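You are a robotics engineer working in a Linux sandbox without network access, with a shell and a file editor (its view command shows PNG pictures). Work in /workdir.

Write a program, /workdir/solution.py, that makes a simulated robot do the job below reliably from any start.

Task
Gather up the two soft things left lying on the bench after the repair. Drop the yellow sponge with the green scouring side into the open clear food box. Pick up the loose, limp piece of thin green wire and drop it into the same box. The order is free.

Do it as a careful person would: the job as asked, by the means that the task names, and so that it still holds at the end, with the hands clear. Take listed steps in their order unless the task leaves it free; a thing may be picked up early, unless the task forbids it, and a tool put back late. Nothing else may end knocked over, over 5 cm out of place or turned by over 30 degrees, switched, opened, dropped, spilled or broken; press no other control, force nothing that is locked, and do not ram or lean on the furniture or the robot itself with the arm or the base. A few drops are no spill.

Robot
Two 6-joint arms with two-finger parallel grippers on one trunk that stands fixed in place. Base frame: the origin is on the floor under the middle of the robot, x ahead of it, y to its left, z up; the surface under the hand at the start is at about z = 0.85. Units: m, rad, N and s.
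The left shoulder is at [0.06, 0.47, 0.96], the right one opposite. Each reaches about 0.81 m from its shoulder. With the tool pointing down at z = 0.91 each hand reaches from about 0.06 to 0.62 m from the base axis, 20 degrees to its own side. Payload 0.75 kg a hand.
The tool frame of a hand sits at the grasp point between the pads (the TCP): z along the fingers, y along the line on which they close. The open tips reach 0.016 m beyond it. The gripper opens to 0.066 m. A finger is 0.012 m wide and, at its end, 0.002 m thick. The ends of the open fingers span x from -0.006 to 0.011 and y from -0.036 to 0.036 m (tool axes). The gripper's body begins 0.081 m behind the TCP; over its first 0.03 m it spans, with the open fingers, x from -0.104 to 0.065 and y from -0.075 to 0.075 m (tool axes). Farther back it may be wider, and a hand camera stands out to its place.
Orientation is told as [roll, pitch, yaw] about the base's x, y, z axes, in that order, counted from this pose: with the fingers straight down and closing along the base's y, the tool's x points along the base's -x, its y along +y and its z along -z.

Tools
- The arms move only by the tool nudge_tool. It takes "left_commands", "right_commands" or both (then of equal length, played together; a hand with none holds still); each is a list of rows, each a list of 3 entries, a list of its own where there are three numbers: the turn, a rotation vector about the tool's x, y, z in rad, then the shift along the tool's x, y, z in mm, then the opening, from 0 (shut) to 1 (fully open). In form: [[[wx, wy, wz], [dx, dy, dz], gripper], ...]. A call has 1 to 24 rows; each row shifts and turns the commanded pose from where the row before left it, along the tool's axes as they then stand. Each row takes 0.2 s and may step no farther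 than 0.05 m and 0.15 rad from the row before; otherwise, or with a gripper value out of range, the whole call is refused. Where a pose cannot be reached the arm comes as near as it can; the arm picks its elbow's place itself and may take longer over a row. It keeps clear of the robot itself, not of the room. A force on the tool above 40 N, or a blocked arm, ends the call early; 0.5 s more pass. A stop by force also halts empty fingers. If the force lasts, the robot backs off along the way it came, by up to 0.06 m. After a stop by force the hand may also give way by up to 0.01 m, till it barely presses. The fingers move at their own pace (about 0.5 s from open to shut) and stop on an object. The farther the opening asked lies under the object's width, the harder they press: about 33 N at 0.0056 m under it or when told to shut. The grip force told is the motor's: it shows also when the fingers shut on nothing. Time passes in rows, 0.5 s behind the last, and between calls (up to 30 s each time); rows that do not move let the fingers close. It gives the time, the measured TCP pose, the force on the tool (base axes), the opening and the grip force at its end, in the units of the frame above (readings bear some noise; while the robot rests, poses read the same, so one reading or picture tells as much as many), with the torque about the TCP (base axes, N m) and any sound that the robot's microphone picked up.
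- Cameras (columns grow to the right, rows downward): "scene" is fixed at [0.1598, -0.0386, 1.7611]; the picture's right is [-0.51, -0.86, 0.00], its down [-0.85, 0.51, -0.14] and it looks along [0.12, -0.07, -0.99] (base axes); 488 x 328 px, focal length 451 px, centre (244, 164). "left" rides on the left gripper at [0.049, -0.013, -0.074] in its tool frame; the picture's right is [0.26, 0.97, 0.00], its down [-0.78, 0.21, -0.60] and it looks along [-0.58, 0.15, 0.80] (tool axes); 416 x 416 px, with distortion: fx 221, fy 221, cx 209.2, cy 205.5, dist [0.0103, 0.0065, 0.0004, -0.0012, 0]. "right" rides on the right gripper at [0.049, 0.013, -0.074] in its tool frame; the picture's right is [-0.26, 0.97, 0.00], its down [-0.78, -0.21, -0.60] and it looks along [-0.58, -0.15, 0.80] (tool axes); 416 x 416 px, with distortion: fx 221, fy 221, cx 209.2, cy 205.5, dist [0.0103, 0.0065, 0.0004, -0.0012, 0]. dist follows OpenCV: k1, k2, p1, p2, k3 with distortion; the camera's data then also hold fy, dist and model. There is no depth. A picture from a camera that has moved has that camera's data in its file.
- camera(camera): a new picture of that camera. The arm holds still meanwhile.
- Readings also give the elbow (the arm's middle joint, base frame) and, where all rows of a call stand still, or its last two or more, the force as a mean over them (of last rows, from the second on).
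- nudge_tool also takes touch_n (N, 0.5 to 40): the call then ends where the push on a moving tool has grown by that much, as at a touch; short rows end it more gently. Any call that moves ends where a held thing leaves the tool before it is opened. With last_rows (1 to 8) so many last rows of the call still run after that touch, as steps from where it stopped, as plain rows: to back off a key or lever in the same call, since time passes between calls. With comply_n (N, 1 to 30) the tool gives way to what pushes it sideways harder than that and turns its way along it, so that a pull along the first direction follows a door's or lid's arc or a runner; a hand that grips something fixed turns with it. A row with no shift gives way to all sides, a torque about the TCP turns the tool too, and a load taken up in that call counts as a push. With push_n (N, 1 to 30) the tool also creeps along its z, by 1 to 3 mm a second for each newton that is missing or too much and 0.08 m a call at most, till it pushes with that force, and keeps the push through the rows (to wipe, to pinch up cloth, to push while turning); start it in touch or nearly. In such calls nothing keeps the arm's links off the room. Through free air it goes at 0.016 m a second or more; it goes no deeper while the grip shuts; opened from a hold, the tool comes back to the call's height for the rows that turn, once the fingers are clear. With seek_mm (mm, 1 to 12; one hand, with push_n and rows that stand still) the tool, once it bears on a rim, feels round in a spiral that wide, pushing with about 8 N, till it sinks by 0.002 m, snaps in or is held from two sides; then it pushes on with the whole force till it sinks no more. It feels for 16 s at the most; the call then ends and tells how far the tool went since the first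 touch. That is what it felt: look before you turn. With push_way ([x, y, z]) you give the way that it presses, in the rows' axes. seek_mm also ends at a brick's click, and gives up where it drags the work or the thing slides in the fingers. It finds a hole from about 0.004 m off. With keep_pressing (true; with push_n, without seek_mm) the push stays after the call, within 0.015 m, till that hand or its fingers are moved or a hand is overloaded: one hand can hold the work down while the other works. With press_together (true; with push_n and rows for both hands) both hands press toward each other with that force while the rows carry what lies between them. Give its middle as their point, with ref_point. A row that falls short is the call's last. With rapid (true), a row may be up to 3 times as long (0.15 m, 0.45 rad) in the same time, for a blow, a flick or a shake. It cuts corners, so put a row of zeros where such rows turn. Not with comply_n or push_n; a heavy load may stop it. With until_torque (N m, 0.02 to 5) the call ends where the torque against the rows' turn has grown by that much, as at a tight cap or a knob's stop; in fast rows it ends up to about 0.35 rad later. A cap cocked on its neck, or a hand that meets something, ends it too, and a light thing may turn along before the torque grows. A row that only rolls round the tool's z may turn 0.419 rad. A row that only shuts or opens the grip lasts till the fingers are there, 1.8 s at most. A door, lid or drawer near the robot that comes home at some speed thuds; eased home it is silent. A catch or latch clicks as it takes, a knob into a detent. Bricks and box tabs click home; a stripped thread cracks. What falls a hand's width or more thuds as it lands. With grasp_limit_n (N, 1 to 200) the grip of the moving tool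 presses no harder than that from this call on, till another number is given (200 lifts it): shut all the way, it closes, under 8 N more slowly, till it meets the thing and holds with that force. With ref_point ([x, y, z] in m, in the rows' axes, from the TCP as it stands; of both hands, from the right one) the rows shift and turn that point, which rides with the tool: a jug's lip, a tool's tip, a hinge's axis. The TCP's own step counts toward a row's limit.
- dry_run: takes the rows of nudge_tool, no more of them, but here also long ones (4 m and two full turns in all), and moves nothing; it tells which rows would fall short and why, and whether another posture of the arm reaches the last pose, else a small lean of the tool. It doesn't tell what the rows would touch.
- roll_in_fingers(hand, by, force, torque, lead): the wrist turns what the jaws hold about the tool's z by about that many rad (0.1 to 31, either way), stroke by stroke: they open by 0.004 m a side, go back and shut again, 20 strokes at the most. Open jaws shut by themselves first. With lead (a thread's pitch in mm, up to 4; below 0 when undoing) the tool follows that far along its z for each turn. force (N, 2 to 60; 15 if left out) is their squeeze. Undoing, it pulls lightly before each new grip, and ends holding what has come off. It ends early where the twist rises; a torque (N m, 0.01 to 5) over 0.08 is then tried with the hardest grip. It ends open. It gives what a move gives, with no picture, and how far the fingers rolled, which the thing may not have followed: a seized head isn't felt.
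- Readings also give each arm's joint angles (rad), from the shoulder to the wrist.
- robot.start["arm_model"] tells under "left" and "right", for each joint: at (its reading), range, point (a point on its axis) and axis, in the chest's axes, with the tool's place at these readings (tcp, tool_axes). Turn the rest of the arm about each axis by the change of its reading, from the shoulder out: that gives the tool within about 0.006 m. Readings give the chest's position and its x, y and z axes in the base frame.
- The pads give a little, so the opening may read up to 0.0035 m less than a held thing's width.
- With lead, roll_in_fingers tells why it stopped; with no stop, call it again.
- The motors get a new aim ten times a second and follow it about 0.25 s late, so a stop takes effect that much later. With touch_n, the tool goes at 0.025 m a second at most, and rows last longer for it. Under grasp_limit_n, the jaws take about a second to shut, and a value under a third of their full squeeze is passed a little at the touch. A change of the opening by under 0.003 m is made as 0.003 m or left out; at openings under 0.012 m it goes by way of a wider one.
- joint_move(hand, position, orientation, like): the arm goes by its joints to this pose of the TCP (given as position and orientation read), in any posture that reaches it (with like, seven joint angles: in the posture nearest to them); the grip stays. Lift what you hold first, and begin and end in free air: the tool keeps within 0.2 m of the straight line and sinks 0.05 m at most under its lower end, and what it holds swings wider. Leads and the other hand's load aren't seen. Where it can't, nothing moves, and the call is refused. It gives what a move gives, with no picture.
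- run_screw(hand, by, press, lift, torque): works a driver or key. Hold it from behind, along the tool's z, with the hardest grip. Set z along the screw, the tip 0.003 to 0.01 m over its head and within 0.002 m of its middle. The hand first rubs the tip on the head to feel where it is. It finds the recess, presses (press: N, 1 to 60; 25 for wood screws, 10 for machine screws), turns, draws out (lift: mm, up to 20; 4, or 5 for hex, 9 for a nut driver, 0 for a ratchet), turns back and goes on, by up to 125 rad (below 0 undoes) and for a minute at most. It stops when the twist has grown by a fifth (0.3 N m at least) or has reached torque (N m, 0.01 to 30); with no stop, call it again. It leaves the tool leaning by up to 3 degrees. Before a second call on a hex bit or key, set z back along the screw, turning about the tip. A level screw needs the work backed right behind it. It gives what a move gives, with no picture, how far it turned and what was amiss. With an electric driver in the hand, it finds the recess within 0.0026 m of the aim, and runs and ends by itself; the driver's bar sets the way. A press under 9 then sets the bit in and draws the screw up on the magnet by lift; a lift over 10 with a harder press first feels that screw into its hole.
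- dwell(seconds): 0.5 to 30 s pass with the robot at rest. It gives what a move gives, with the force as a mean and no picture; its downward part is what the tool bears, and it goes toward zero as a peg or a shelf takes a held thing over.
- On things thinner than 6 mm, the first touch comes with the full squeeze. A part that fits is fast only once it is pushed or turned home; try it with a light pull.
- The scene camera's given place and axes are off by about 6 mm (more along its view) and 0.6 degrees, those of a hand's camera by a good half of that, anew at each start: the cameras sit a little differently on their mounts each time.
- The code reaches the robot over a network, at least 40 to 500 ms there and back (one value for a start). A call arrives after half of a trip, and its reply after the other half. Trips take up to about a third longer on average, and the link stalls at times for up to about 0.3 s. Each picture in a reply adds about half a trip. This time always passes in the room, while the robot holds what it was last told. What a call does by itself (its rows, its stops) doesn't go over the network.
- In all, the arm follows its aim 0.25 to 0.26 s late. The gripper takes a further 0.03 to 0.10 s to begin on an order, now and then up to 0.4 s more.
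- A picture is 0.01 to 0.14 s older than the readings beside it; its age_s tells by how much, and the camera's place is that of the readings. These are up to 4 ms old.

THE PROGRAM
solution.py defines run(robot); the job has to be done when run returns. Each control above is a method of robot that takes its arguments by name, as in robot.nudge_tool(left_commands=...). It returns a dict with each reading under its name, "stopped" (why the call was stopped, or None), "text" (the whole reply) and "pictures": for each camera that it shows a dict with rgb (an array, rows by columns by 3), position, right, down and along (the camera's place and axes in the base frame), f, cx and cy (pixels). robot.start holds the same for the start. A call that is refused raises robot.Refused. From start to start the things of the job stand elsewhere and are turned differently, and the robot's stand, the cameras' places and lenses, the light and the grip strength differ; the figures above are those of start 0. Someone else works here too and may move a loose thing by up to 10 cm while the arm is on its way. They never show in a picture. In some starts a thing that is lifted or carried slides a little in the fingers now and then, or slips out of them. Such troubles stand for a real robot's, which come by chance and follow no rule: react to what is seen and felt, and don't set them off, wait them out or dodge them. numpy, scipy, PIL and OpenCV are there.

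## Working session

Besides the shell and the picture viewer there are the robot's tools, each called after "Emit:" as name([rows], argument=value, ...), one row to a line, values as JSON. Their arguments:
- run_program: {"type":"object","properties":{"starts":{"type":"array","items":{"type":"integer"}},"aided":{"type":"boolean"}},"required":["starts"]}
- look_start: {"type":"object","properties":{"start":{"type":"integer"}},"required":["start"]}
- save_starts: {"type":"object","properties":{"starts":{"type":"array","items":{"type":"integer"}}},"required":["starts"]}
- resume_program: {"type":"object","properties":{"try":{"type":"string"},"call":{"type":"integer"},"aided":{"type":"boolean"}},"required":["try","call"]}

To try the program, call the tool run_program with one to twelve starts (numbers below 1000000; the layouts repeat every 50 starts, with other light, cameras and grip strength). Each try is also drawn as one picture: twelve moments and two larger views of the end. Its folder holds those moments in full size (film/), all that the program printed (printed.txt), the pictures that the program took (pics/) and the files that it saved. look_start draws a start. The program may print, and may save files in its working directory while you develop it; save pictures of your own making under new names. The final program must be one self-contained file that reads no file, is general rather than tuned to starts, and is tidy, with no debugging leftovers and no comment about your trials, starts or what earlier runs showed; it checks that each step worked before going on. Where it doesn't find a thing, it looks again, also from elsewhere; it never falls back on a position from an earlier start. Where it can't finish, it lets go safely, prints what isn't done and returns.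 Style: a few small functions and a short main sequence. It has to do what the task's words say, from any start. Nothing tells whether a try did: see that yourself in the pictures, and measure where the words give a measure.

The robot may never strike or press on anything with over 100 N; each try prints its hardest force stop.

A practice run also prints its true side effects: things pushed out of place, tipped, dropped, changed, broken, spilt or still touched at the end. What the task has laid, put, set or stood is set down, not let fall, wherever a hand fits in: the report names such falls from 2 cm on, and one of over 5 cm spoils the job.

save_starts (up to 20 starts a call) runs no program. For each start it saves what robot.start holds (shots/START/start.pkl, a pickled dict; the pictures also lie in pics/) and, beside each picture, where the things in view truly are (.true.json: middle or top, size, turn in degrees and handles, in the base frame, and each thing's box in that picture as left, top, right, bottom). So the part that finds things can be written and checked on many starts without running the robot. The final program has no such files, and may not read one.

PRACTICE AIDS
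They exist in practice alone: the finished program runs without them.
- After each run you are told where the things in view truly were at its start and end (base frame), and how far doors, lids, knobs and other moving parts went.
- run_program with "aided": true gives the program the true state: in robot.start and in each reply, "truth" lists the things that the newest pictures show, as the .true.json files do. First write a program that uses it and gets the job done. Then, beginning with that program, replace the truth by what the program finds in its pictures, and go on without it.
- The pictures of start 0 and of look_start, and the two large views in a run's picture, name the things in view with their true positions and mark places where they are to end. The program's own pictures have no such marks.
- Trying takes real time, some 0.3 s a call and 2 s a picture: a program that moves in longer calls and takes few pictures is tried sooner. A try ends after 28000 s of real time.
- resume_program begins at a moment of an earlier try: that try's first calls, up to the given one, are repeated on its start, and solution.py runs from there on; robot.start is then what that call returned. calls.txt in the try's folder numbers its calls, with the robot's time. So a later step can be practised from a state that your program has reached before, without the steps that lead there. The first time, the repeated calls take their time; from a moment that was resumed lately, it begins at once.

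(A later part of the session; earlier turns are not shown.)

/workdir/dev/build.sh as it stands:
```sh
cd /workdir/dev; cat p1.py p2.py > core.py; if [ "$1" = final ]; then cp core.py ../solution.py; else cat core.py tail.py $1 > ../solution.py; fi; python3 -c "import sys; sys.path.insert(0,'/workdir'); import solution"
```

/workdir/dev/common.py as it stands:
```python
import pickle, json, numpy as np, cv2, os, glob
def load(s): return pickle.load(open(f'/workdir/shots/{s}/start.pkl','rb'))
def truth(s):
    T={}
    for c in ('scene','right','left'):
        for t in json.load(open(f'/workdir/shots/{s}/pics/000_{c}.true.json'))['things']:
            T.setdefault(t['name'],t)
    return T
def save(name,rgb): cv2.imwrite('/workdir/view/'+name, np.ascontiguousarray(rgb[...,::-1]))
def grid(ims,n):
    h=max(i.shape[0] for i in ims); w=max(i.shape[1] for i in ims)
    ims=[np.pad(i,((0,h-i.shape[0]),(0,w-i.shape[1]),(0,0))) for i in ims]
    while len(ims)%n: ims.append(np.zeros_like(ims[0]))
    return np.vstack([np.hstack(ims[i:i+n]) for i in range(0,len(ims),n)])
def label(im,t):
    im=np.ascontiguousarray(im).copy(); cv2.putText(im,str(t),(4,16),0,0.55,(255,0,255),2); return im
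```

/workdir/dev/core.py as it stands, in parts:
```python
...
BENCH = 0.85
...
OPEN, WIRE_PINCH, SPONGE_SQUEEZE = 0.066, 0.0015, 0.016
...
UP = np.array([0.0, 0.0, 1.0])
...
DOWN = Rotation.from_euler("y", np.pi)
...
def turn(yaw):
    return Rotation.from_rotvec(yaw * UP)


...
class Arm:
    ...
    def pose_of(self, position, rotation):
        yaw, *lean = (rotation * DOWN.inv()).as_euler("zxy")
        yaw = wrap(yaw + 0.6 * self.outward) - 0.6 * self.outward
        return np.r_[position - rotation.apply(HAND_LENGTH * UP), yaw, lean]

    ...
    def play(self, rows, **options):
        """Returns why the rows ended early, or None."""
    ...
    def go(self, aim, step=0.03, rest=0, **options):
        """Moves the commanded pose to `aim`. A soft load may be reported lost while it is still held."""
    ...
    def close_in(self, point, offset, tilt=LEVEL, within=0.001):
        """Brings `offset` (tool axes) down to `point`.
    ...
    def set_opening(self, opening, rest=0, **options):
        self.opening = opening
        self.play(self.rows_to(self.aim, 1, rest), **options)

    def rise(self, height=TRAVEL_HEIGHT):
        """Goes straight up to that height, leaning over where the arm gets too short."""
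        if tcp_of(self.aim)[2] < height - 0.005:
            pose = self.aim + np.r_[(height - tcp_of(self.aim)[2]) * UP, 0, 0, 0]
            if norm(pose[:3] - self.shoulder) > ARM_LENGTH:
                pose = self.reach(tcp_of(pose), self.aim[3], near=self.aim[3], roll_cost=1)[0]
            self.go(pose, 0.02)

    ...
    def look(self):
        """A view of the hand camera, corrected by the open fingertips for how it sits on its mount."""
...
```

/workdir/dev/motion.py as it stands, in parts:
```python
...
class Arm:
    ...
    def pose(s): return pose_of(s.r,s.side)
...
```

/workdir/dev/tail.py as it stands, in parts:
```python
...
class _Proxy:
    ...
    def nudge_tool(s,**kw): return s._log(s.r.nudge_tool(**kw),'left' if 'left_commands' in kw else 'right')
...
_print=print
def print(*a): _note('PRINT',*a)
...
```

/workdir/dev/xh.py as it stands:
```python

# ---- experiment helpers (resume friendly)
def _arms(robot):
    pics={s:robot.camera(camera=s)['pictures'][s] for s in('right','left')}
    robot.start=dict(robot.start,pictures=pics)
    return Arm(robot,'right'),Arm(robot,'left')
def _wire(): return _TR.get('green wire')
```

Emit:
run_program(starts=[0,1,3,5,6,7,8,10], aided=true)

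```text
start 0: the program ran to its end; ended at 101 s after 79 calls; force stops 0; side effects: green wire is still touched; picture: runs/018_start0/film.png
truly, at the start (base frame, m): sponge middle [0.412, -0.216, 0.866]; food box middle [0.344, -0.074, 0.88], turned -15.0 degrees; green wire middle [0.513, -0.168, 0.851]
truly, at the end (base frame, m): sponge middle [0.412, -0.216, 0.866]; food box middle [0.344, -0.074, 0.88], turned -15.0 degrees; green wire middle [0.511, -0.166, 0.917]; front left wheel middle [0.687, -0.102, 0.88], turned to -0.0 degrees (shut 0.0, open 360.0); suspension arm middle [0.714, -0.078, 0.874], turned to -0.0 degrees (shut 0.0, open 7.0); gyro gain dial middle [0.764, -0.07, 0.922], turned to 110.0 degrees (shut 0.0, open 220.0); rally car chassis middle [0.803, -0.11, 0.911], turned -39.0 degrees; steering knuckle middle [0.768, -0.003, 0.881], turned to 0.0 degrees (shut 0.0, open 16.0); rally car shell middle [0.752, -0.293, 0.89], turned -27.0 degrees; front right wheel middle [0.773, 0.002, 0.88], turned to 0.0 degrees (shut 0.0, open 360.0); motor fan middle [0.828, -0.16, 0.895], turned to -0.0 degrees (shut 0.0, open 360.0); rear left wheel middle [0.826, -0.216, 0.88], turned to -0.0 degrees (shut 0.0, open 360.0); battery strap middle [0.859, -0.064, 0.881], turned to -0.0 degrees (shut 180.0, open 0.0); battery lead middle [0.866, -0.081, 0.882], turned to -0.0 degrees (shut 0.0, open 30.0); pickup wheel middle [0.839, 0.03, 0.878], turned to -0.0 degrees (shut 0.0, open 360.0); suspension arm middle [0.893, -0.142, 0.872], turned to -0.0 degrees (shut 0.0, open 7.0)
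truly, parts that move: steering wheel turns from 0 (shut) to 90 (open) degrees: 45 at the start, 45 to 45 on the way, 45 at the end; front left wheel turns from 0 (shut) to 360 (open) degrees: -0 at the start, -0 to -0 on the way, -0 at the end; servo lead turns from 0 (shut) to 50 (open) degrees: -0 at the start, -0 to -0 on the way, -0 at the end; servo lead turns from 0 (shut) to 50 (open) degrees: 0 at the start, 0 to 0 on the way, 0 at the end; suspension arm turns from 0 (shut) to 7 (open) degrees: -0 at the start, -0 to -0 on the way, -0 at the end; steering knuckle turns from 0 (shut) to 16 (open) degrees: 0 at the start, 0 to 0 on the way, 0 at the end; front right wheel turns from 0 (shut) to 360 (open) degrees: 0 at the start, 0 to 0 on the way, 0 at the end; motor fan turns from 0 (shut) to 360 (open) degrees: -0 at the start, -0 to -0 on the way, -0 at the end

start 1: the program ran to its end; ended at 377 s after 366 calls; force stops 0; side effects: none; picture: runs/018_start1/film.png
truly, at the start (base frame, m): sponge middle [0.394, -0.33, 0.866]; food box middle [0.381, -0.017, 0.88], turned 140.0 degrees; green wire middle [0.513, -0.218, 0.851]; front left wheel middle [0.687, -0.152, 0.88], turned to -0.0 degrees (shut 0.0, open 360.0)
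truly, at the end (base frame, m): sponge middle [0.394, -0.33, 0.866]; food box middle [0.381, -0.017, 0.88], turned 140.0 degrees; green wire middle [0.525, -0.189, 0.852]; front left wheel middle [0.687, -0.152, 0.88], turned to -0.0 degrees (shut 0.0, open 360.0); suspension arm middle [0.714, -0.128, 0.874], turned to -0.0 degrees (shut 0.0, open 7.0); servo lead middle [0.721, -0.213, 0.861], turned to -0.0 degrees (shut 0.0, open 50.0); servo lead middle [0.735, -0.205, 0.888], turned to 0.0 degrees (shut 0.0, open 50.0); gyro gain dial middle [0.764, -0.12, 0.922], turned to 110.0 degrees (shut 0.0, open 220.0); rally car chassis middle [0.803, -0.16, 0.911], turned -39.0 degrees; steering knuckle middle [0.768, -0.053, 0.881], turned to 0.0 degrees (shut 0.0, open 16.0); front right wheel middle [0.773, -0.048, 0.88], turned to 0.0 degrees (shut 0.0, open 360.0); rally car shell middle [0.752, -0.343, 0.89], turned -27.0 degrees; rear left wheel middle [0.826, -0.266, 0.88], turned to -0.0 degrees (shut 0.0, open 360.0); battery strap middle [0.859, -0.114, 0.881], turned to -0.0 degrees (shut 180.0, open 0.0); battery lead middle [0.866, -0.131, 0.882], turned to -0.0 degrees (shut 0.0, open 30.0); pickup wheel middle [0.839, -0.02, 0.878], turned to -0.0 degrees (shut 0.0, open 360.0)
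truly, parts that move: front left wheel turns from 0 (shut) to 360 (open) degrees: -0 at the start, -0 to -0 on the way, -0 at the end; throttle slider slides from 0 (shut) to 40 (open) mm: -0 at the start, -0 to -0 on the way, -0 at the end; transmitter power switch slides from 0 (shut) to 12 (open) mm: 0 at the start, 0 to 0 on the way, 0 at the end; steering wheel turns from 0 (shut) to 90 (open) degrees: 45 at the start, 45 to 45 on the way, 45 at the end; servo lead turns from 0 (shut) to 50 (open) degrees: -0 at the start, -0 to -0 on the way, -0 at the end; servo lead turns from 0 (shut) to 50 (open) degrees: 0 at the start, 0 to 0 on the way, 0 at the end; suspension arm turns from 0 (shut) to 7 (open) degrees: -0 at the start, -0 to -0 on the way, -0 at the end; steering knuckle turns from 0 (shut) to 16 (open) degrees: 0 at the start, 0 to 0 on the way, 0 at the end

start 3: the program ran to its end; ended at 148 s after 135 calls; force stops 0; side effects: green wire is still touched; picture: runs/018_start3/film.png
truly, at the start (base frame, m): sponge middle [0.478, -0.358, 0.866]; food box middle [0.436, -0.038, 0.88], turned 5.0 degrees; green wire middle [0.513, -0.168, 0.851]
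truly, at the end (base frame, m): sponge middle [0.478, -0.358, 0.866]; food box middle [0.436, -0.038, 0.88], turned 5.0 degrees; green wire middle [0.497, -0.136, 0.912]; front left wheel middle [0.687, -0.102, 0.88], turned to -0.0 degrees (shut 0.0, open 360.0); suspension arm middle [0.714, -0.079, 0.874], turned to -0.0 degrees (shut 0.0, open 7.0); servo lead middle [0.735, -0.155, 0.888], turned to 0.0 degrees (shut 0.0, open 50.0); rally car chassis middle [0.803, -0.11, 0.911], turned -39.0 degrees; steering knuckle middle [0.768, -0.003, 0.881], turned to 0.0 degrees (shut 0.0, open 16.0); front right wheel middle [0.773, 0.002, 0.88], turned to 0.0 degrees (shut 0.0, open 360.0); rally car shell middle [0.752, -0.293, 0.89], turned -27.0 degrees; motor fan middle [0.828, -0.16, 0.895], turned to -0.0 degrees (shut 0.0, open 360.0); rear left wheel middle [0.826, -0.216, 0.88], turned to -0.0 degrees (shut 0.0, open 360.0); battery strap middle [0.859, -0.064, 0.881], turned to -0.0 degrees (shut 180.0, open 0.0); battery lead middle [0.866, -0.081, 0.882], turned to -0.0 degrees (shut 0.0, open 30.0); pickup wheel middle [0.839, 0.03, 0.878], turned to -0.0 degrees (shut 0.0, open 360.0); pickup wheel middle [0.743, 0.156, 0.878], turned to -0.0 degrees (shut 0.0, open 360.0)
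truly, parts that move: front left wheel turns from 0 (shut) to 360 (open) degrees: -0 at the start, -0 to -0 on the way, -0 at the end; servo lead turns from 0 (shut) to 50 (open) degrees: -0 at the start, -0 to -0 on the way, 0 at the end; suspension arm turns from 0 (shut) to 7 (open) degrees: -0 at the start, -0 to -0 on the way, -0 at the end; steering knuckle turns from 0 (shut) to 16 (open) degrees: 0 at the start, 0 to 0 on the way, 0 at the end; motor fan turns from 0 (shut) to 360 (open) degrees: -0 at the start, -0 to -0 on the way, -0 at the end; front right wheel turns from 0 (shut) to 360 (open) degrees: 0 at the start, 0 to 0 on the way, 0 at the end; rear left wheel turns from 0 (shut) to 360 (open) degrees: -0 at the start, -0 to -0 on the way, -0 at the end; suspension arm turns from 0 (shut) to 7 (open) degrees: -0 at the start, -0 to -0 on the way, -0 at the end

start 5: the program ran to its end; ended at 360 s after 382 calls; force stops 0; side effects: none; picture: runs/018_start5/film.png
truly, at the start (base frame, m): sponge middle [0.426, -0.361, 0.866]; food box middle [0.385, -0.027, 0.88], turned -146.0 degrees; green wire middle [0.513, -0.218, 0.851]
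truly, at the end (base frame, m): sponge middle [0.426, -0.361, 0.866]; food box middle [0.385, -0.027, 0.88], turned -146.0 degrees; green wire middle [0.509, -0.22, 0.852]; front left wheel middle [0.687, -0.152, 0.88], turned to -0.0 degrees (shut 0.0, open 360.0); suspension arm middle [0.714, -0.129, 0.874], turned to -0.0 degrees (shut 0.0, open 7.0); gyro gain dial middle [0.764, -0.121, 0.922], turned to 110.0 degrees (shut 0.0, open 220.0); rally car chassis middle [0.803, -0.16, 0.911], turned -39.0 degrees; rally car shell middle [0.752, -0.343, 0.89], turned -27.0 degrees; steering knuckle middle [0.768, -0.053, 0.881], turned to 0.0 degrees (shut 0.0, open 16.0); front right wheel middle [0.773, -0.048, 0.88], turned to 0.0 degrees (shut 0.0, open 360.0); motor fan middle [0.828, -0.21, 0.895], turned to -0.0 degrees (shut 0.0, open 360.0); rear left wheel middle [0.826, -0.266, 0.88], turned to -0.0 degrees (shut 0.0, open 360.0); pickup wheel middle [0.839, -0.02, 0.878], turned to -0.0 degrees (shut 0.0, open 360.0); pickup wheel middle [0.743, 0.106, 0.878], turned to -0.0 degrees (shut 0.0, open 360.0); pickup shell middle [0.851, 0.059, 0.906], turned -53.0 degrees; model pickup middle [0.836, 0.078, 0.892], turned -53.0 degrees
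truly, parts that move: throttle slider slides from 0 (shut) to 40 (open) mm: -0 at the start, -0 to -0 on the way, -0 at the end; front left wheel turns from 0 (shut) to 360 (open) degrees: -0 at the start, -0 to -0 on the way, -0 at the end; servo lead turns from 0 (shut) to 50 (open) degrees: -0 at the start, -0 to -0 on the way, -0 at the end; servo lead turns from 0 (shut) to 50 (open) degrees: 0 at the start, 0 to 0 on the way, 0 at the end; suspension arm turns from 0 (shut) to 7 (open) degrees: -0 at the start, -0 to -0 on the way, -0 at the end; steering knuckle turns from 0 (shut) to 16 (open) degrees: 0 at the start, 0 to 0 on the way, 0 at the end; motor fan turns from 0 (shut) to 360 (open) degrees: -0 at the start, -0 to -0 on the way, -0 at the end; rear left wheel turns from 0 (shut) to 360 (open) degrees: -0 at the start, -0 to -0 on the way, -0 at the end

start 6: the program ran to its end; ended at 384 s after 367 calls; force stops 0; side effects: none; picture: runs/018_start6/film.png
truly, at the start (base frame, m): sponge middle [0.486, -0.276, 0.866]; food box middle [0.427, 0.036, 0.88], turned -153.0 degrees; green wire middle [0.563, -0.168, 0.851]
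truly, at the end (base frame, m): sponge middle [0.486, -0.276, 0.866]; food box middle [0.427, 0.036, 0.88], turned -153.0 degrees; green wire middle [0.564, -0.162, 0.853]; front left wheel middle [0.737, -0.102, 0.88], turned to -0.0 degrees (shut 0.0, open 360.0); suspension arm middle [0.764, -0.078, 0.874], turned to -0.0 degrees (shut 0.0, open 7.0); suspension arm middle [0.805, -0.029, 0.874], turned to -0.0 degrees (shut 0.0, open 7.0); rally car chassis middle [0.853, -0.11, 0.911], turned -39.0 degrees; rally car shell middle [0.802, -0.293, 0.89], turned -27.0 degrees; steering knuckle middle [0.818, -0.003, 0.881], turned to 0.0 degrees (shut 0.0, open 16.0); front right wheel middle [0.823, 0.002, 0.88], turned to 0.0 degrees (shut 0.0, open 360.0); motor fan middle [0.878, -0.16, 0.895], turned to -0.0 degrees (shut 0.0, open 360.0); rear left wheel middle [0.876, -0.216, 0.88], turned to -0.0 degrees (shut 0.0, open 360.0); battery pack middle [0.873, -0.085, 0.871], turned 141.0 degrees; balance plug middle [0.866, -0.032, 0.853], turned -70.0 degrees; suspension arm middle [0.902, -0.192, 0.872], turned to -0.0 degrees (shut 0.0, open 7.0); battery strap middle [0.909, -0.064, 0.881], turned to -0.0 degrees (shut 180.0, open 0.0)
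truly, parts that move: throttle slider slides from 0 (shut) to 40 (open) mm: -0 at the start, -0 to -0 on the way, -0 at the end; front left wheel turns from 0 (shut) to 360 (open) degrees: -0 at the start, -0 to -0 on the way, -0 at the end; servo lead turns from 0 (shut) to 50 (open) degrees: -0 at the start, -0 to -0 on the way, -0 at the end; suspension arm turns from 0 (shut) to 7 (open) degrees: -0 at the start, -0 to -0 on the way, -0 at the end; suspension arm turns from 0 (shut) to 7 (open) degrees: -0 at the start, -0 to -0 on the way, -0 at the end; motor fan turns from 0 (shut) to 360 (open) degrees: -0 at the start, -0 to -0 on the way, -0 at the end; steering knuckle turns from 0 (shut) to 16 (open) degrees: 0 at the start, 0 to 0 on the way, 0 at the end; rear left wheel turns from 0 (shut) to 360 (open) degrees: -0 at the start, -0 to -0 on the way, -0 at the end

start 7: the program ran to its end; ended at 169 s after 153 calls; force stops 0; side effects: green wire is still touched; picture: runs/018_start7/film.png
truly, at the start (base frame, m): sponge middle [0.471, -0.352, 0.866]; food box middle [0.443, -0.02, 0.88], turned 74.0 degrees; green wire middle [0.563, -0.218, 0.851]
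truly, at the end (base frame, m): sponge middle [0.471, -0.352, 0.866]; food box middle [0.443, -0.02, 0.88], turned 74.0 degrees; green wire middle [0.555, -0.221, 0.918]; front left wheel middle [0.737, -0.152, 0.88], turned to -0.0 degrees (shut 0.0, open 360.0); suspension arm middle [0.764, -0.128, 0.874], turned to -0.0 degrees (shut 0.0, open 7.0); gyro gain dial middle [0.814, -0.12, 0.922], turned to 110.0 degrees (shut 0.0, open 220.0); suspension arm middle [0.805, -0.079, 0.874], turned to -0.0 degrees (shut 0.0, open 7.0); rally car shell middle [0.802, -0.343, 0.89], turned -27.0 degrees; rally car chassis middle [0.853, -0.16, 0.911], turned -39.0 degrees; steering knuckle middle [0.818, -0.053, 0.881], turned to 0.0 degrees (shut 0.0, open 16.0); front right wheel middle [0.823, -0.048, 0.88], turned to 0.0 degrees (shut 0.0, open 360.0); rear left wheel middle [0.876, -0.266, 0.88], turned to -0.0 degrees (shut 0.0, open 360.0); battery pack middle [0.873, -0.135, 0.871], turned 141.0 degrees; suspension arm middle [0.902, -0.242, 0.872], turned to -0.0 degrees (shut 0.0, open 7.0); battery strap middle [0.909, -0.114, 0.881], turned to -0.0 degrees (shut 180.0, open 0.0); battery lead middle [0.916, -0.131, 0.882], turned to -0.0 degrees (shut 0.0, open 30.0)
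truly, parts that move: front left wheel turns from 0 (shut) to 360 (open) degrees: -0 at the start, -0 to -0 on the way, -0 at the end; servo lead turns from 0 (shut) to 50 (open) degrees: -0 at the start, -0 to -0 on the way, -0 at the end; suspension arm turns from 0 (shut) to 7 (open) degrees: -0 at the start, -0 to -0 on the way, -0 at the end; suspension arm turns from 0 (shut) to 7 (open) degrees: -0 at the start, -0 to -0 on the way, -0 at the end; motor fan turns from 0 (shut) to 360 (open) degrees: -0 at the start, -0 to -0 on the way, -0 at the end; rear left wheel turns from 0 (shut) to 360 (open) degrees: -0 at the start, -0 to -0 on the way, -0 at the end; steering knuckle turns from 0 (shut) to 16 (open) degrees: 0 at the start, 0 to 0 on the way, 0 at the end; front right wheel turns from 0 (shut) to 360 (open) degrees: 0 at the start, 0 to 0 on the way, 0 at the end

start 8: the program ran to its end; ended at 378 s after 354 calls; force stops 0; side effects: none; picture: runs/018_start8/film.png
truly, at the start (base frame, m): sponge middle [0.402, -0.213, 0.866]; food box middle [0.373, 0.035, 0.88], turned 124.0 degrees; green wire middle [0.513, -0.118, 0.851]
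truly, at the end (base frame, m): sponge middle [0.402, -0.213, 0.866]; food box middle [0.373, 0.035, 0.88], turned 124.0 degrees; green wire middle [0.51, -0.128, 0.851]; front left wheel middle [0.687, -0.052, 0.88], turned to -0.0 degrees (shut 0.0, open 360.0); servo lead middle [0.721, -0.113, 0.861], turned to -0.0 degrees (shut 0.0, open 50.0); suspension arm middle [0.714, -0.028, 0.874], turned to -0.0 degrees (shut 0.0, open 7.0); gyro gain dial middle [0.764, -0.02, 0.922], turned to 110.0 degrees (shut 0.0, open 220.0); rally car chassis middle [0.803, -0.06, 0.911], turned -39.0 degrees; rally car shell middle [0.752, -0.243, 0.89], turned -27.0 degrees; steering knuckle middle [0.768, 0.047, 0.881], turned to 0.0 degrees (shut 0.0, open 16.0); motor fan middle [0.828, -0.11, 0.895], turned to -0.0 degrees (shut 0.0, open 360.0); front right wheel middle [0.773, 0.052, 0.88], turned to 0.0 degrees (shut 0.0, open 360.0); rear left wheel middle [0.826, -0.166, 0.88], turned to -0.0 degrees (shut 0.0, open 360.0); battery pack middle [0.823, -0.035, 0.871], turned 141.0 degrees; suspension arm middle [0.852, -0.142, 0.872], turned to -0.0 degrees (shut 0.0, open 7.0); battery strap middle [0.859, -0.014, 0.881], turned to -0.0 degrees (shut 180.0, open 0.0)
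truly, parts that move: throttle slider slides from 0 (shut) to 40 (open) mm: -0 at the start, -0 to -0 on the way, -0 at the end; transmitter power switch slides from 0 (shut) to 12 (open) mm: 0 at the start, 0 to 0 on the way, 0 at the end; steering wheel turns from 0 (shut) to 90 (open) degrees: 45 at the start, 45 to 45 on the way, 45 at the end; front left wheel turns from 0 (shut) to 360 (open) degrees: -0 at the start, -0 to -0 on the way, -0 at the end; servo lead turns from 0 (shut) to 50 (open) degrees: -0 at the start, -0 to -0 on the way, -0 at the end; servo lead turns from 0 (shut) to 50 (open) degrees: 0 at the start, 0 to 0 on the way, 0 at the end; suspension arm turns from 0 (shut) to 7 (open) degrees: -0 at the start, -0 to -0 on the way, -0 at the end; motor fan turns from 0 (shut) to 360 (open) degrees: -0 at the start, -0 to -0 on the way, -0 at the end

start 10: the program ran to its end; ended at 405 s after 385 calls; force stops 1, the hardest at 40 N; side effects: none; picture: runs/018_start10/film.png
truly, at the start (base frame, m): sponge middle [0.368, -0.311, 0.866]; food box middle [0.375, 0.056, 0.88], turned 32.0 degrees; green wire middle [0.513, -0.118, 0.851]
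truly, at the end (base frame, m): sponge middle [0.368, -0.311, 0.866]; food box middle [0.375, 0.056, 0.88], turned 32.0 degrees; green wire middle [0.481, -0.15, 0.852]; front left wheel middle [0.687, -0.052, 0.88], turned to -0.0 degrees (shut 0.0, open 360.0); servo lead middle [0.72, -0.113, 0.861], turned to -0.0 degrees (shut 0.0, open 50.0); suspension arm middle [0.714, -0.029, 0.874], turned to -0.0 degrees (shut 0.0, open 7.0); rally car shell middle [0.752, -0.243, 0.89], turned -27.0 degrees; suspension arm middle [0.755, 0.021, 0.874], turned to -0.0 degrees (shut 0.0, open 7.0); rally car chassis middle [0.803, -0.06, 0.911], turned -39.0 degrees; steering knuckle middle [0.768, 0.047, 0.881], turned to 0.0 degrees (shut 0.0, open 16.0); rear left wheel middle [0.826, -0.166, 0.88], turned to -0.0 degrees (shut 0.0, open 360.0); front right wheel middle [0.773, 0.052, 0.88], turned to 0.0 degrees (shut 0.0, open 360.0); battery pack middle [0.823, -0.035, 0.871], turned 141.0 degrees; pickup wheel middle [0.839, 0.08, 0.878], turned to -0.0 degrees (shut 0.0, open 360.0); pickup wheel middle [0.743, 0.206, 0.878], turned to -0.0 degrees (shut 0.0, open 360.0); radio transmitter middle [0.646, -0.55, 0.893], turned -90.0 degrees
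truly, parts that move: throttle slider slides from 0 (shut) to 40 (open) mm: -0 at the start, -0 to -0 on the way, -0 at the end; steering wheel turns from 0 (shut) to 90 (open) degrees: 45 at the start, 45 to 45 on the way, 45 at the end; front left wheel turns from 0 (shut) to 360 (open) degrees: -0 at the start, -0 to -0 on the way, -0 at the end; servo lead turns from 0 (shut) to 50 (open) degrees: -0 at the start, -0 to -0 on the way, -0 at the end; suspension arm turns from 0 (shut) to 7 (open) degrees: -0 at the start, -0 to -0 on the way, -0 at the end; suspension arm turns from 0 (shut) to 7 (open) degrees: -0 at the start, -0 to -0 on the way, -0 at the end; rear left wheel turns from 0 (shut) to 360 (open) degrees: -0 at the start, -0 to -0 on the way, -0 at the end; motor fan turns from 0 (shut) to 360 (open) degrees: -0 at the start, -0 to -0 on the way, -0 at the end
```

```bash
cd /workdir/runs; for s in 0 1 3 5 6 7 8 10; do echo "== $s"; cat 018_start$s/res.txt | sed 's/ \[.*//' | tr '\n' '|' | cut -c1-700; echo; tail -1 018_start$s/res.txt; done
```

```text
== 0
A 5 2.2/7.3>0.0/26.4|B 12 1.7/3.7>1.7/3.4|A 19 2.0/2.7>2.0/1.3|B 26 STUCK 3.1/2.2>2.0/1.1|

B 26 STUCK 3.1/2.2>2.0/1.1 [-1 -1]
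== 1
A 5 2.9/1.3>1.9/1.5|B 12 1.9/3.2>1.9/3.3|A 19 2.4/1.2>2.2/0.0|B 26 1.9/3.2>1.7/2.5|A 33 2.2/2.3>1.9/1.3|B 40 1.9/2.7>1.7/2.4|A 47 1.9/1.5>1.9/1.0|B 54 1.7/3.4>1.7/3.9|A 61 1.9/2.5>1.9/2.6|B 68 1.7/3.4>1.7/4.1|A 75 1.9/2.4>1.9/2.1|B 82 1.9/1.9>1.9/1.6|A 89 MISS 2.4/1.7>1.9/0.0|B 96 1.9/2.7>1.9/2.8|A 103 1.9/2.7>1.9/2.7|B 110 1.9/2.7>1.9/2.7|A 117 1.9/2.9>1.9/1.6|B 124 2.4/0.8>1.9/3.5|A 131 2.2/2.6>1.9/2.1|B 138 1.9/2.3>1.9/1.6|

B 138 1.9/2.3>1.9/1.6 [0 0]
== 3
A 5 2.3/0.7>2.1/1.1|B 12 1.6/2.5>1.8/2.8|A 19 1.8/3.2>1.8/2.6|B 26 1.8/3.3>1.8/3.2|A 33 1.8/1.6>1.8/2.5|B 40 MISS 0.0/26.7>2.1/0.0|A 47 STUCK 3.0/1.5>2.1/0.5|

A 47 STUCK 3.0/1.5>2.1/0.5 [1 1]
== 5
A 5 2.0/1.9>2.0/1.8|B 12 2.0/3.4>1.8/2.8|A 19 MISS 2.3/0.6>2.0/0.0|B 26 2.0/1.0>2.0/1.0|A 33 1.8/3.6>1.6/3.1|B 40 1.8/1.2>2.0/2.0|A 47 MISS 2.7/2.6>2.3/0.1|B 54 2.0/2.2>2.0/1.8|A 61 2.0/3.1>1.8/2.4|B 68 2.0/3.1>1.8/2.7|A 75 MISS 0.0/23.3>1.1/0.2|B 82 2.2/0.9>1.8/3.0|A 89 2.3/2.2>2.0/1.2|B 96 0.0/25.4>2.5/2.0|A 103 2.3/0.7>1.1/19.3|B 110 0.0/25.3>1.6/3.1|A 117 2.0/2.7>1.8/2.9|B 124 2.2/0.2>0.0/22.1|A 131 2.2/1.2>2.0/1.3|B 138 2.0/3.3>1.8/3.0|

B 138 2.0/3.3>1.8/3.0 [ 0 -1]
== 6
A 5 2.0/0.5>2.0/1.0|B 12 2.1/0.1>1.8/2.4|A 19 2.0/1.2>2.0/1.1|B 26 3.1/2.3>2.1/0.1|A 33 2.9/2.5>0.0/26.3|B 40 2.2/0.3>2.1/0.5|A 47 0.0/29.7>1.6/4.6|B 54 0.0/26.6>0.0/26.0|A 61 0.0/27.1>0.6/17.2|B 68 2.0/4.6>2.0/4.2|A 75 2.7/1.3>1.4/2.2|B 82 1.7/3.6>1.7/2.9|A 89 1.0/5.5>0.0/27.7|B 96 2.2/0.2>1.8/2.1|A 103 2.0/2.9>2.0/2.1|B 110 0.0/27.6>1.0/17.5|A 117 2.9/1.8>2.1/0.1|B 124 1.7/3.8>1.6/4.0|A 131 1.0/5.4>0.0/27.6|B 138 2.0/3.1>1.8/2.5|

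B 138 2.0/3.1>1.8/2.5 [ 9 -7]
== 7
A 5 2.8/1.1>2.0/2.2|B 12 2.0/2.8>2.0/3.0|A 19 2.5/1.6>1.7/2.9|B 26 2.0/3.9>1.7/4.3|A 33 2.0/2.5>2.0/1.7|B 40 MISS 2.2/0.3>2.2/0.1|A 47 1.7/3.8>1.7/3.2|B 54 STUCK 0.0/30.0>2.2/0.2|

B 54 STUCK 0.0/30.0>2.2/0.2 [ 2 -3]
== 8
A 5 1.5/0.0>0.0/25.9|B 12 1.8/2.9>1.8/2.7|A 19 2.0/3.3>1.8/3.1|B 26 1.7/3.3>1.7/2.9|A 33 1.7/1.7>1.8/3.1|B ERR 2.2/1.8 stopped in row 1 (right hand): the held thing left the tool; the commanded pose is now the|A 45 2.2/1.9>2.0/1.3|B 52 0.0/19.8>2.1/0.3|A 59 0.0/28.5>2.0/0.8|B 66 2.2/0.6>1.8/2.0|A 73 2.0/2.4>2.0/1.1|B 80 1.8/3.5>1.8/2.4|A 87 2.0/1.5>2.0/2.2|B 94 1.8/2.3>1.8/2.1|A 101 2.0/2.1>2.0/1.6|B 108 2.0/2.3>1.8/1.8|A 115 2.7/1.6>1.7/2.4|B 122 1.5/3.6>1.7/3.6|A 129 1.0/17.8>0.0/27.6|B 136 0.0/14.6>1.8/2.3|

B 136 0.0/14.6>1.8/2.3 [ 6 -5]
== 10
A 5 1.9/0.1>1.7/2.0|B 12 2.2/0.1>1.9/2.1|A 19 1.9/0.1>1.9/1.4|B 26 1.9/0.0>2.2/0.7|A 33 0.0/27.7>0.0/28.0|B 40 0.0/17.3>1.9/2.5|A 47 3.1/1.9>0.0/25.1|B ERR 2.6/2.8 stopped in row 6 (right hand): the force on the tool passed its limit at 40 N (the reading|A 59 1.9/0.1>0.0/26.6|B 66 1.7/3.3>1.9/2.6|A 73 1.9/3.3>1.7/3.3|B 80 2.4/1.1>1.7/3.6|A 87 0.0/27.7>1.9/1.9|B 94 2.9/2.1>2.2/0.3|A 101 2.2/0.0>0.0/26.8|B 108 1.9/0.1>0.0/27.1|A 115 0.0/16.7>0.0/29.9|B 122 1.7/4.4>1.7/3.5|A 129 2.4/1.7>2.2/1.0|B 136 0.0/15.5>2.2/0.3|

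B 136 0.0/15.5>2.2/0.3 [ 0 -1]
```

```bash
cd /workdir/dev; grep -v TRUE ../runs/018_start6/notes.txt | sed -n '1,400p' | grep -n "set_opening\|PIC 47 \|PIC 54 " | sed -n '14,26p' | cut -c1-130; grep -B3 -A3 "PIC 54 " ../runs/018_start6/notes.txt | cut -c1-130
```

```text
123:103 t111.3 r set_opening [ 578.2 -174.1  867. ] [  0 -10  44] Fz 13.6 gap 0.0022 0.3  
129:109 t118.8 r set_opening [ 568.2 -160.3  908.2] [  0 -10  44] Fz 5.2 gap 0.0299 0.0  
142:119 PIC 47 right 
143:120 t128.8 r set_opening [ 572.6 -164.   867.1] [ -2 -11  42] Fz 14.0 gap 0.0 29.7  
148:125 t134.8 r set_opening [ 569.8 -161.3  904. ] [  0 -11  44] Fz -4.3 gap 0.0296 0.0  
166:140 PIC 54 right 
167:141 t148.3 r set_opening [ 578.  -167.7  867. ] [  1 -11  40] Fz 10.2 gap 0.0048 0.0  
168:142 t151.8 r set_opening [ 577.5 -166.9  867.3] [  1 -11  40] Fz 10.3 gap 0.0 26.6  
173:147 t158.2 r set_opening [ 567.1 -159.   907.8] [  0 -11  43] Fz -5.4 gap 0.0299 0.1  
190:161 t170.6 r set_opening [ 577.4 -156.8  867.5] [ -2 -13  49] Fz 9.0 gap 0.0 27.1  
195:166 t177.8 r set_opening [ 569.5 -161.6  903. ] [  0 -10  44] Fz -4.6 gap 0.0302 0.0  
210:178 t188.1 r set_opening [ 572.  -163.2  867.3] [ -1 -11  53] Fz 11.7 gap 0.0051 1.6  
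211:179 t189.8 r set_opening [ 572.1 -163.1  867.4] [ -1 -11  53] Fz 4.5 gap 0.002 4.6  
137 t143.0 r close_in [ 571.2 -168.3  874. ] [  1 -10  41] Fz -2.0 gap 0.0137 0.1  
138 t143.8 r close_in [ 571.6 -168.1  874.4] [  1 -10  41] Fz 0.1 gap 0.0137 0.1  
139 t146.1 r  [ 574.6 -166.7  867.1] [  1 -11  41] Fz 7.8 gap 0.0134 0.1  
140 PIC 54 right 
141 t148.3 r set_opening [ 578.  -167.7  867. ] [  1 -11  40] Fz 10.2 gap 0.0048 0.0  
      TRUE green wire (0.571, -0.161, 0.853) 0.855
142 t151.8 r set_opening [ 577.5 -166.9  867.3] [  1 -11  40] Fz 10.3 gap 0.0 26.6  
```

```bash
cd /workdir/dev; cat > x3.py <<'EOF'
def _run(robot):
    r=robot.r; Z=[0,0,0]; out=[]; t=[0]
    def f(x):
        s=f"{x['right_finger_gap']*1000:.1f}/{x['right_grasp_force']:.0f}({x['time_s']-t[0]:.1f})"; t[0]=x['time_s']; return s
    def row(o,n=1,**k): return f(r.nudge_tool(right_commands=[[Z,Z,o/66]]*n,**k))
    for o,k in [(1.4,{}),(1.4,{}),(1.4,dict(push_n=3)),(1.4,dict(push_n=3)),(1.7,{}),(1.7,{}),(2.0,{}),(0,{}),(0,dict(grasp_limit_n=3)),(0,dict(grasp_limit_n=3)),(0,dict(grasp_limit_n=6)),(1.4,dict(grasp_limit_n=3)),(1.4,dict(grasp_limit_n=3))]:
        row(13,2,grasp_limit_n=200)
        s=[f'{o} {k}:',row(o,1,**k),'|']+[f(r.dwell(seconds=0.5)) for _ in range(4)]+['|']+[row(o) for _ in range(3)]+['|',row(o,8)]
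        out.append(' '.join(s))
    open('res.txt','w').write('\n'.join(out)+'\n')
EOF
sh build.sh "xh.py x3.py"
```

```text
(no output)
```

Emit:
resume_program(try="018_start6", call=140, aided=true)

```text
start 6: the program ran to its end; ended at 307 s after 130 calls; force stops 0; side effects: none; picture: runs/019_start6/film.png
truly, at the start (base frame, m): sponge middle [0.486, -0.276, 0.866]; food box middle [0.427, 0.036, 0.88], turned -153.0 degrees; green wire middle [0.563, -0.168, 0.851]
truly, at the end (base frame, m): sponge middle [0.486, -0.276, 0.866]; food box middle [0.427, 0.036, 0.88], turned -153.0 degrees; green wire middle [0.577, -0.16, 0.852]; front left wheel middle [0.737, -0.102, 0.88], turned to -0.0 degrees (shut 0.0, open 360.0); suspension arm middle [0.764, -0.078, 0.874], turned to -0.0 degrees (shut 0.0, open 7.0); suspension arm middle [0.805, -0.029, 0.874], turned to -0.0 degrees (shut 0.0, open 7.0); rally car chassis middle [0.853, -0.11, 0.911], turned -39.0 degrees; rally car shell middle [0.802, -0.293, 0.89], turned -27.0 degrees; steering knuckle middle [0.818, -0.003, 0.881], turned to 0.0 degrees (shut 0.0, open 16.0); front right wheel middle [0.823, 0.002, 0.88], turned to 0.0 degrees (shut 0.0, open 360.0); motor fan middle [0.878, -0.16, 0.895], turned to -0.0 degrees (shut 0.0, open 360.0); rear left wheel middle [0.876, -0.216, 0.88], turned to -0.0 degrees (shut 0.0, open 360.0); battery pack middle [0.873, -0.085, 0.871], turned 141.0 degrees; balance plug middle [0.866, -0.032, 0.853], turned -70.0 degrees; suspension arm middle [0.902, -0.192, 0.872], turned to -0.0 degrees (shut 0.0, open 7.0); battery strap middle [0.909, -0.064, 0.881], turned to -0.0 degrees (shut 180.0, open 0.0)
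truly, parts that move: throttle slider slides from 0 (shut) to 40 (open) mm: -0 at the start, -0 to -0 on the way, -0 at the end; front left wheel turns from 0 (shut) to 360 (open) degrees: -0 at the start, -0 to -0 on the way, -0 at the end; servo lead turns from 0 (shut) to 50 (open) degrees: -0 at the start, -0 to -0 on the way, -0 at the end; suspension arm turns from 0 (shut) to 7 (open) degrees: -0 at the start, -0 to -0 on the way, -0 at the end; suspension arm turns from 0 (shut) to 7 (open) degrees: -0 at the start, -0 to -0 on the way, -0 at the end; motor fan turns from 0 (shut) to 360 (open) degrees: -0 at the start, -0 to -0 on the way, -0 at the end; steering knuckle turns from 0 (shut) to 16 (open) degrees: 0 at the start, 0 to 0 on the way, 0 at the end; rear left wheel turns from 0 (shut) to 360 (open) degrees: -0 at the start, -0 to -0 on the way, -0 at the end
```

```bash
cd /workdir/runs; cat 019_start6/res.txt; tail -3 019_start6/notes.txt
```

```text
1.4 {}: 1.8/4(1.0) | 1.8/3(1.0) 1.8/3(1.1) 1.8/3(1.0) 1.8/3(1.1) | 1.8/3(0.8) 1.8/3(0.7) 1.8/3(0.8) | 1.8/3(2.1)
1.4 {}: 1.4/4(1.9) | 1.4/4(1.1) 1.4/4(1.1) 1.4/4(1.0) 1.4/4(1.1) | 1.4/4(0.9) 1.4/4(0.8) 1.4/4(0.8) | 1.4/4(2.1)
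1.4 {'push_n': 3}: 0.0/30(1.7) | 0.0/30(1.1) 1.8/2(1.1) 1.8/2(1.0) 1.8/2(1.1) | 1.8/2(0.7) 1.8/2(0.8) 1.8/2(0.7) | 1.8/2(2.2)
1.4 {'push_n': 3}: 2.1/1(1.7) | 0.0/25(1.0) 2.1/1(1.1) 0.0/25(1.0) 2.1/0(1.1) | 1.8/9(1.3) 0.0/19(1.3) 2.1/0(1.3) | 2.0/2(2.1)
1.7 {}: 2.1/1(5.5) | 2.1/1(1.1) 2.1/1(1.1) 2.1/2(1.0) 2.1/1(1.1) | 2.1/1(0.7) 2.1/1(0.8) 2.1/1(0.7) | 2.1/1(2.2)
1.7 {}: 2.2/0(5.5) | 2.2/0(1.1) 2.2/1(1.1) 2.2/0(1.0) 2.2/0(1.2) | 2.2/1(0.7) 2.2/1(0.8) 2.2/0(0.8) | 2.2/0(2.1)
2.0 {}: 2.3/0(1.5) | 2.3/0(1.1) 2.3/0(1.1) 2.3/0(1.0) 2.3/0(1.1) | 2.3/0(0.7) 2.3/0(0.8) 2.3/0(0.7) | 2.3/0(2.2)
0 {}: 0.0/25(0.9) | 0.0/25(1.1) 0.0/25(1.0) 0.0/25(1.1) 0.0/25(1.0) | 0.0/25(0.8) 0.0/26(0.9) 0.0/25(0.7) | 0.0/25(2.2)
0 {'grasp_limit_n': 3}: 1.7/5(1.3) | 1.7/4(1.0) 1.7/5(1.1) 1.7/5(1.0) 1.7/6(1.1) | 1.7/5(0.7) 1.7/5(1.0) 1.7/6(0.7) | 1.7/5(2.2)
0 {'grasp_limit_n': 3}: 0.0/24(1.1) | 0.0/24(1.1) 0.0/24(1.0) 0.0/24(1.1) 0.0/24(1.1) | 0.0/24(0.7) 0.0/24(0.8) 0.0/24(0.7) | 0.0/24(2.2)
0 {'grasp_limit_n': 6}: 0.0/14(1.2) | 0.0/15(1.1) 0.0/14(1.0) 0.0/14(1.1) 0.0/14(1.1) | 0.0/14(0.7) 0.0/14(0.7) 0.0/14(0.8) | 0.0/14(2.2)
1.4 {'grasp_limit_n': 3}: 2.0/0(1.5) | 2.0/0(1.1) 2.0/0(1.0) 2.0/0(1.1) 2.0/0(1.0) | 2.0/0(0.8) 2.0/0(0.7) 2.0/0(0.8) | 2.0/0(2.2)
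1.4 {'grasp_limit_n': 3}: 2.0/0(1.7) | 2.0/0(1.1) 2.0/0(1.0) 2.0/0(1.1) 2.0/0(1.0) | 2.0/0(0.8) 2.0/0(0.7) 2.0/0(0.8) | 2.0/0(2.2)
      TRUE sponge (0.486, -0.276, 0.866) 0.882
      TRUE food box (0.427, 0.036, 0.88) -153.0 0
      TRUE green wire (0.569, -0.16, 0.852) 0.855
```

```bash
cd /workdir/dev; cat > /tmp/z.py <<'EOF'
import sys; sys.path.insert(0,'/workdir/dev')
from common import *
def L(r): return pickle.load(open(f'/workdir/runs/{r}/log.pkl','rb'))
def c(e,x=210,y=165,r=60,k=3):
    im=e['pic']['rgb'][y-r:y+r,x-r:x+r].astype(np.float32)/255
    return cv2.resize((255*im**0.6).astype(np.uint8),None,fx=k,fy=k,interpolation=cv2.INTER_CUBIC)
ims=[]
for s,i in((0,26),(3,47),(7,54)):
    a=L(f'018_start{s}'); ims+=[c(a[i+j]) for j in range(4)]; print(s,a[-1]['n'])
save('a.png',grid(ims,4))
EOF
python3 /tmp/z.py
```

```text
0 79
3 135
7 153
```

View /workdir/view/a.png

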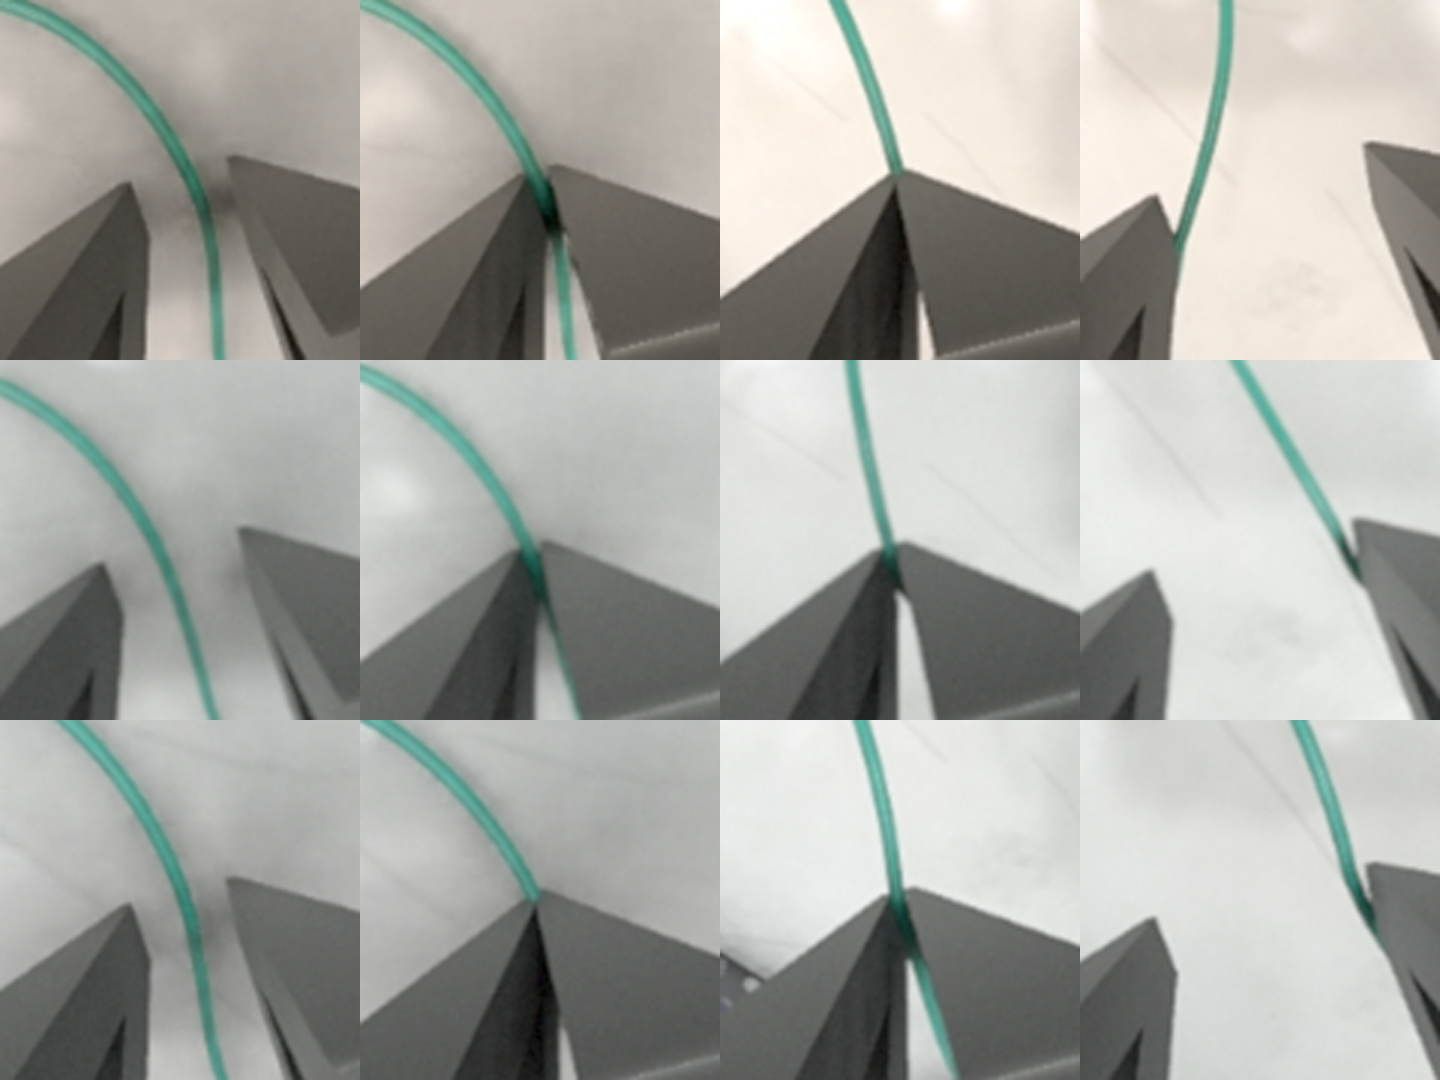

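```bash
cd /workdir/dev; cat > x1.py <<'EOF'
def _run(robot):
    arm,_=_arms(robot); out=[]
    spot=np.r_[arm.position[:2],BENCH]; yaw=arm.pose[3]; arm.opening=0.03
    def free(name):
        arm.look(); ok=_wire()[0][2]<0.858; out.append(name+('=FREE' if ok else '')); return ok
    def land(roll=0,pitch=0,push=3):
        R=turn(yaw)*Rotation.from_euler('xy',[roll,pitch])*DOWN
        low=R.apply(np.array([[x,y*arm.opening/2,0.016] for x in(-0.005,0.009) for y in(-1,1)]))[:,2].min()
        arm.go(arm.pose_of(spot+(0.06-low)*UP,R)); arm.close_in(spot+(0.012-low)*UP,(0,0,0),within=0.02)
        arm.go(arm.aim,rest=8,push_n=push)
    def up():
        arm.aim=np.r_[arm.pose[:3]-0.008*UP,arm.aim[3:]]; arm.rise(BENCH+0.11)
    def drag(dx,dy):
        d=arm.rotation.inv().apply(turn(yaw).apply([dx,dy,0]))
        arm.play([[[0,0,0],list(d*125),arm.opening/OPEN]]*8,push_n=5,push_way=list(arm.rotation.inv().apply(-UP)))
    def seq():
        for k in range(4):
            arm.set_opening(0); arm.set_opening(0.03)
            if free('air'): return
        for k in range(2):
            land(); arm.set_opening(0,push_n=3); arm.set_opening(0.03,push_n=3); up()
            if free('bench'): return
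        for p in (0.4,-0.4):
            for dx in (0.03,-0.03):
                arm.opening=0.013; land(pitch=p); drag(dx,0); up()
                if free(f'pitch{p}dx{dx}'): return
        for r in (0.5,-0.5):
            for dy in (0.03,-0.03):
                arm.opening=0.013; land(roll=r); drag(0,dy); up()
                if free(f'roll{r}dy{dy}'): return
    try: seq()
    finally: _print(' '.join(out))
EOF
sh build.sh "xh.py x1.py"
```

```text
(no output)
```

Emit:
resume_program(try="018_start0", call=79, aided=true)

```text
start 0: the program ran to its end; ended at 128 s after 24 calls; force stops 0; side effects: none; picture: runs/020_start0/film.png
truly, at the start (base frame, m): sponge middle [0.412, -0.216, 0.866]; food box middle [0.344, -0.074, 0.88], turned -15.0 degrees; green wire middle [0.513, -0.168, 0.851]
truly, at the end (base frame, m): sponge middle [0.412, -0.216, 0.866]; food box middle [0.344, -0.074, 0.88], turned -15.0 degrees; green wire middle [0.512, -0.166, 0.854]; front left wheel middle [0.687, -0.102, 0.88], turned to -0.0 degrees (shut 0.0, open 360.0); suspension arm middle [0.714, -0.078, 0.874], turned to -0.0 degrees (shut 0.0, open 7.0); gyro gain dial middle [0.764, -0.07, 0.922], turned to 110.0 degrees (shut 0.0, open 220.0); rally car chassis middle [0.803, -0.11, 0.911], turned -39.0 degrees; rally car shell middle [0.752, -0.293, 0.89], turned -27.0 degrees; front right wheel middle [0.773, 0.002, 0.88], turned to 0.0 degrees (shut 0.0, open 360.0); rear left wheel middle [0.826, -0.216, 0.88], turned to -0.0 degrees (shut 0.0, open 360.0); pickup wheel middle [0.839, 0.03, 0.878], turned to -0.0 degrees (shut 0.0, open 360.0); pickup wheel middle [0.743, 0.156, 0.878], turned to -0.0 degrees (shut 0.0,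 open 360.0); used cable tie middle [0.581, 0.614, 0.852], turned -70.0 degrees; model pickup middle [0.836, 0.128, 0.892], turned -53.0 degrees; pickup shell middle [0.851, 0.109, 0.906], turned -53.0 degrees
truly, parts that move: steering wheel turns from 0 (shut) to 90 (open) degrees: 45 at the start, 45 to 45 on the way, 45 at the end; front left wheel turns from 0 (shut) to 360 (open) degrees: -0 at the start, -0 to -0 on the way, -0 at the end; servo lead turns from 0 (shut) to 50 (open) degrees: -0 at the start, -0 to -0 on the way, -0 at the end; servo lead turns from 0 (shut) to 50 (open) degrees: 0 at the start, 0 to 0 on the way, 0 at the end; suspension arm turns from 0 (shut) to 7 (open) degrees: -0 at the start, -0 to -0 on the way, -0 at the end; steering knuckle turns from 0 (shut) to 16 (open) degrees: 0 at the start, 0 to 0 on the way, 0 at the end; front right wheel turns from 0 (shut) to 360 (open) degrees: 0 at the start, 0 to 0 on the way, 0 at the end; motor fan turns from 0 (shut) to 360 (open) degrees: -0 at the start, -0 to -0 on the way, -0 at the end
air air air air bench=FREE
```

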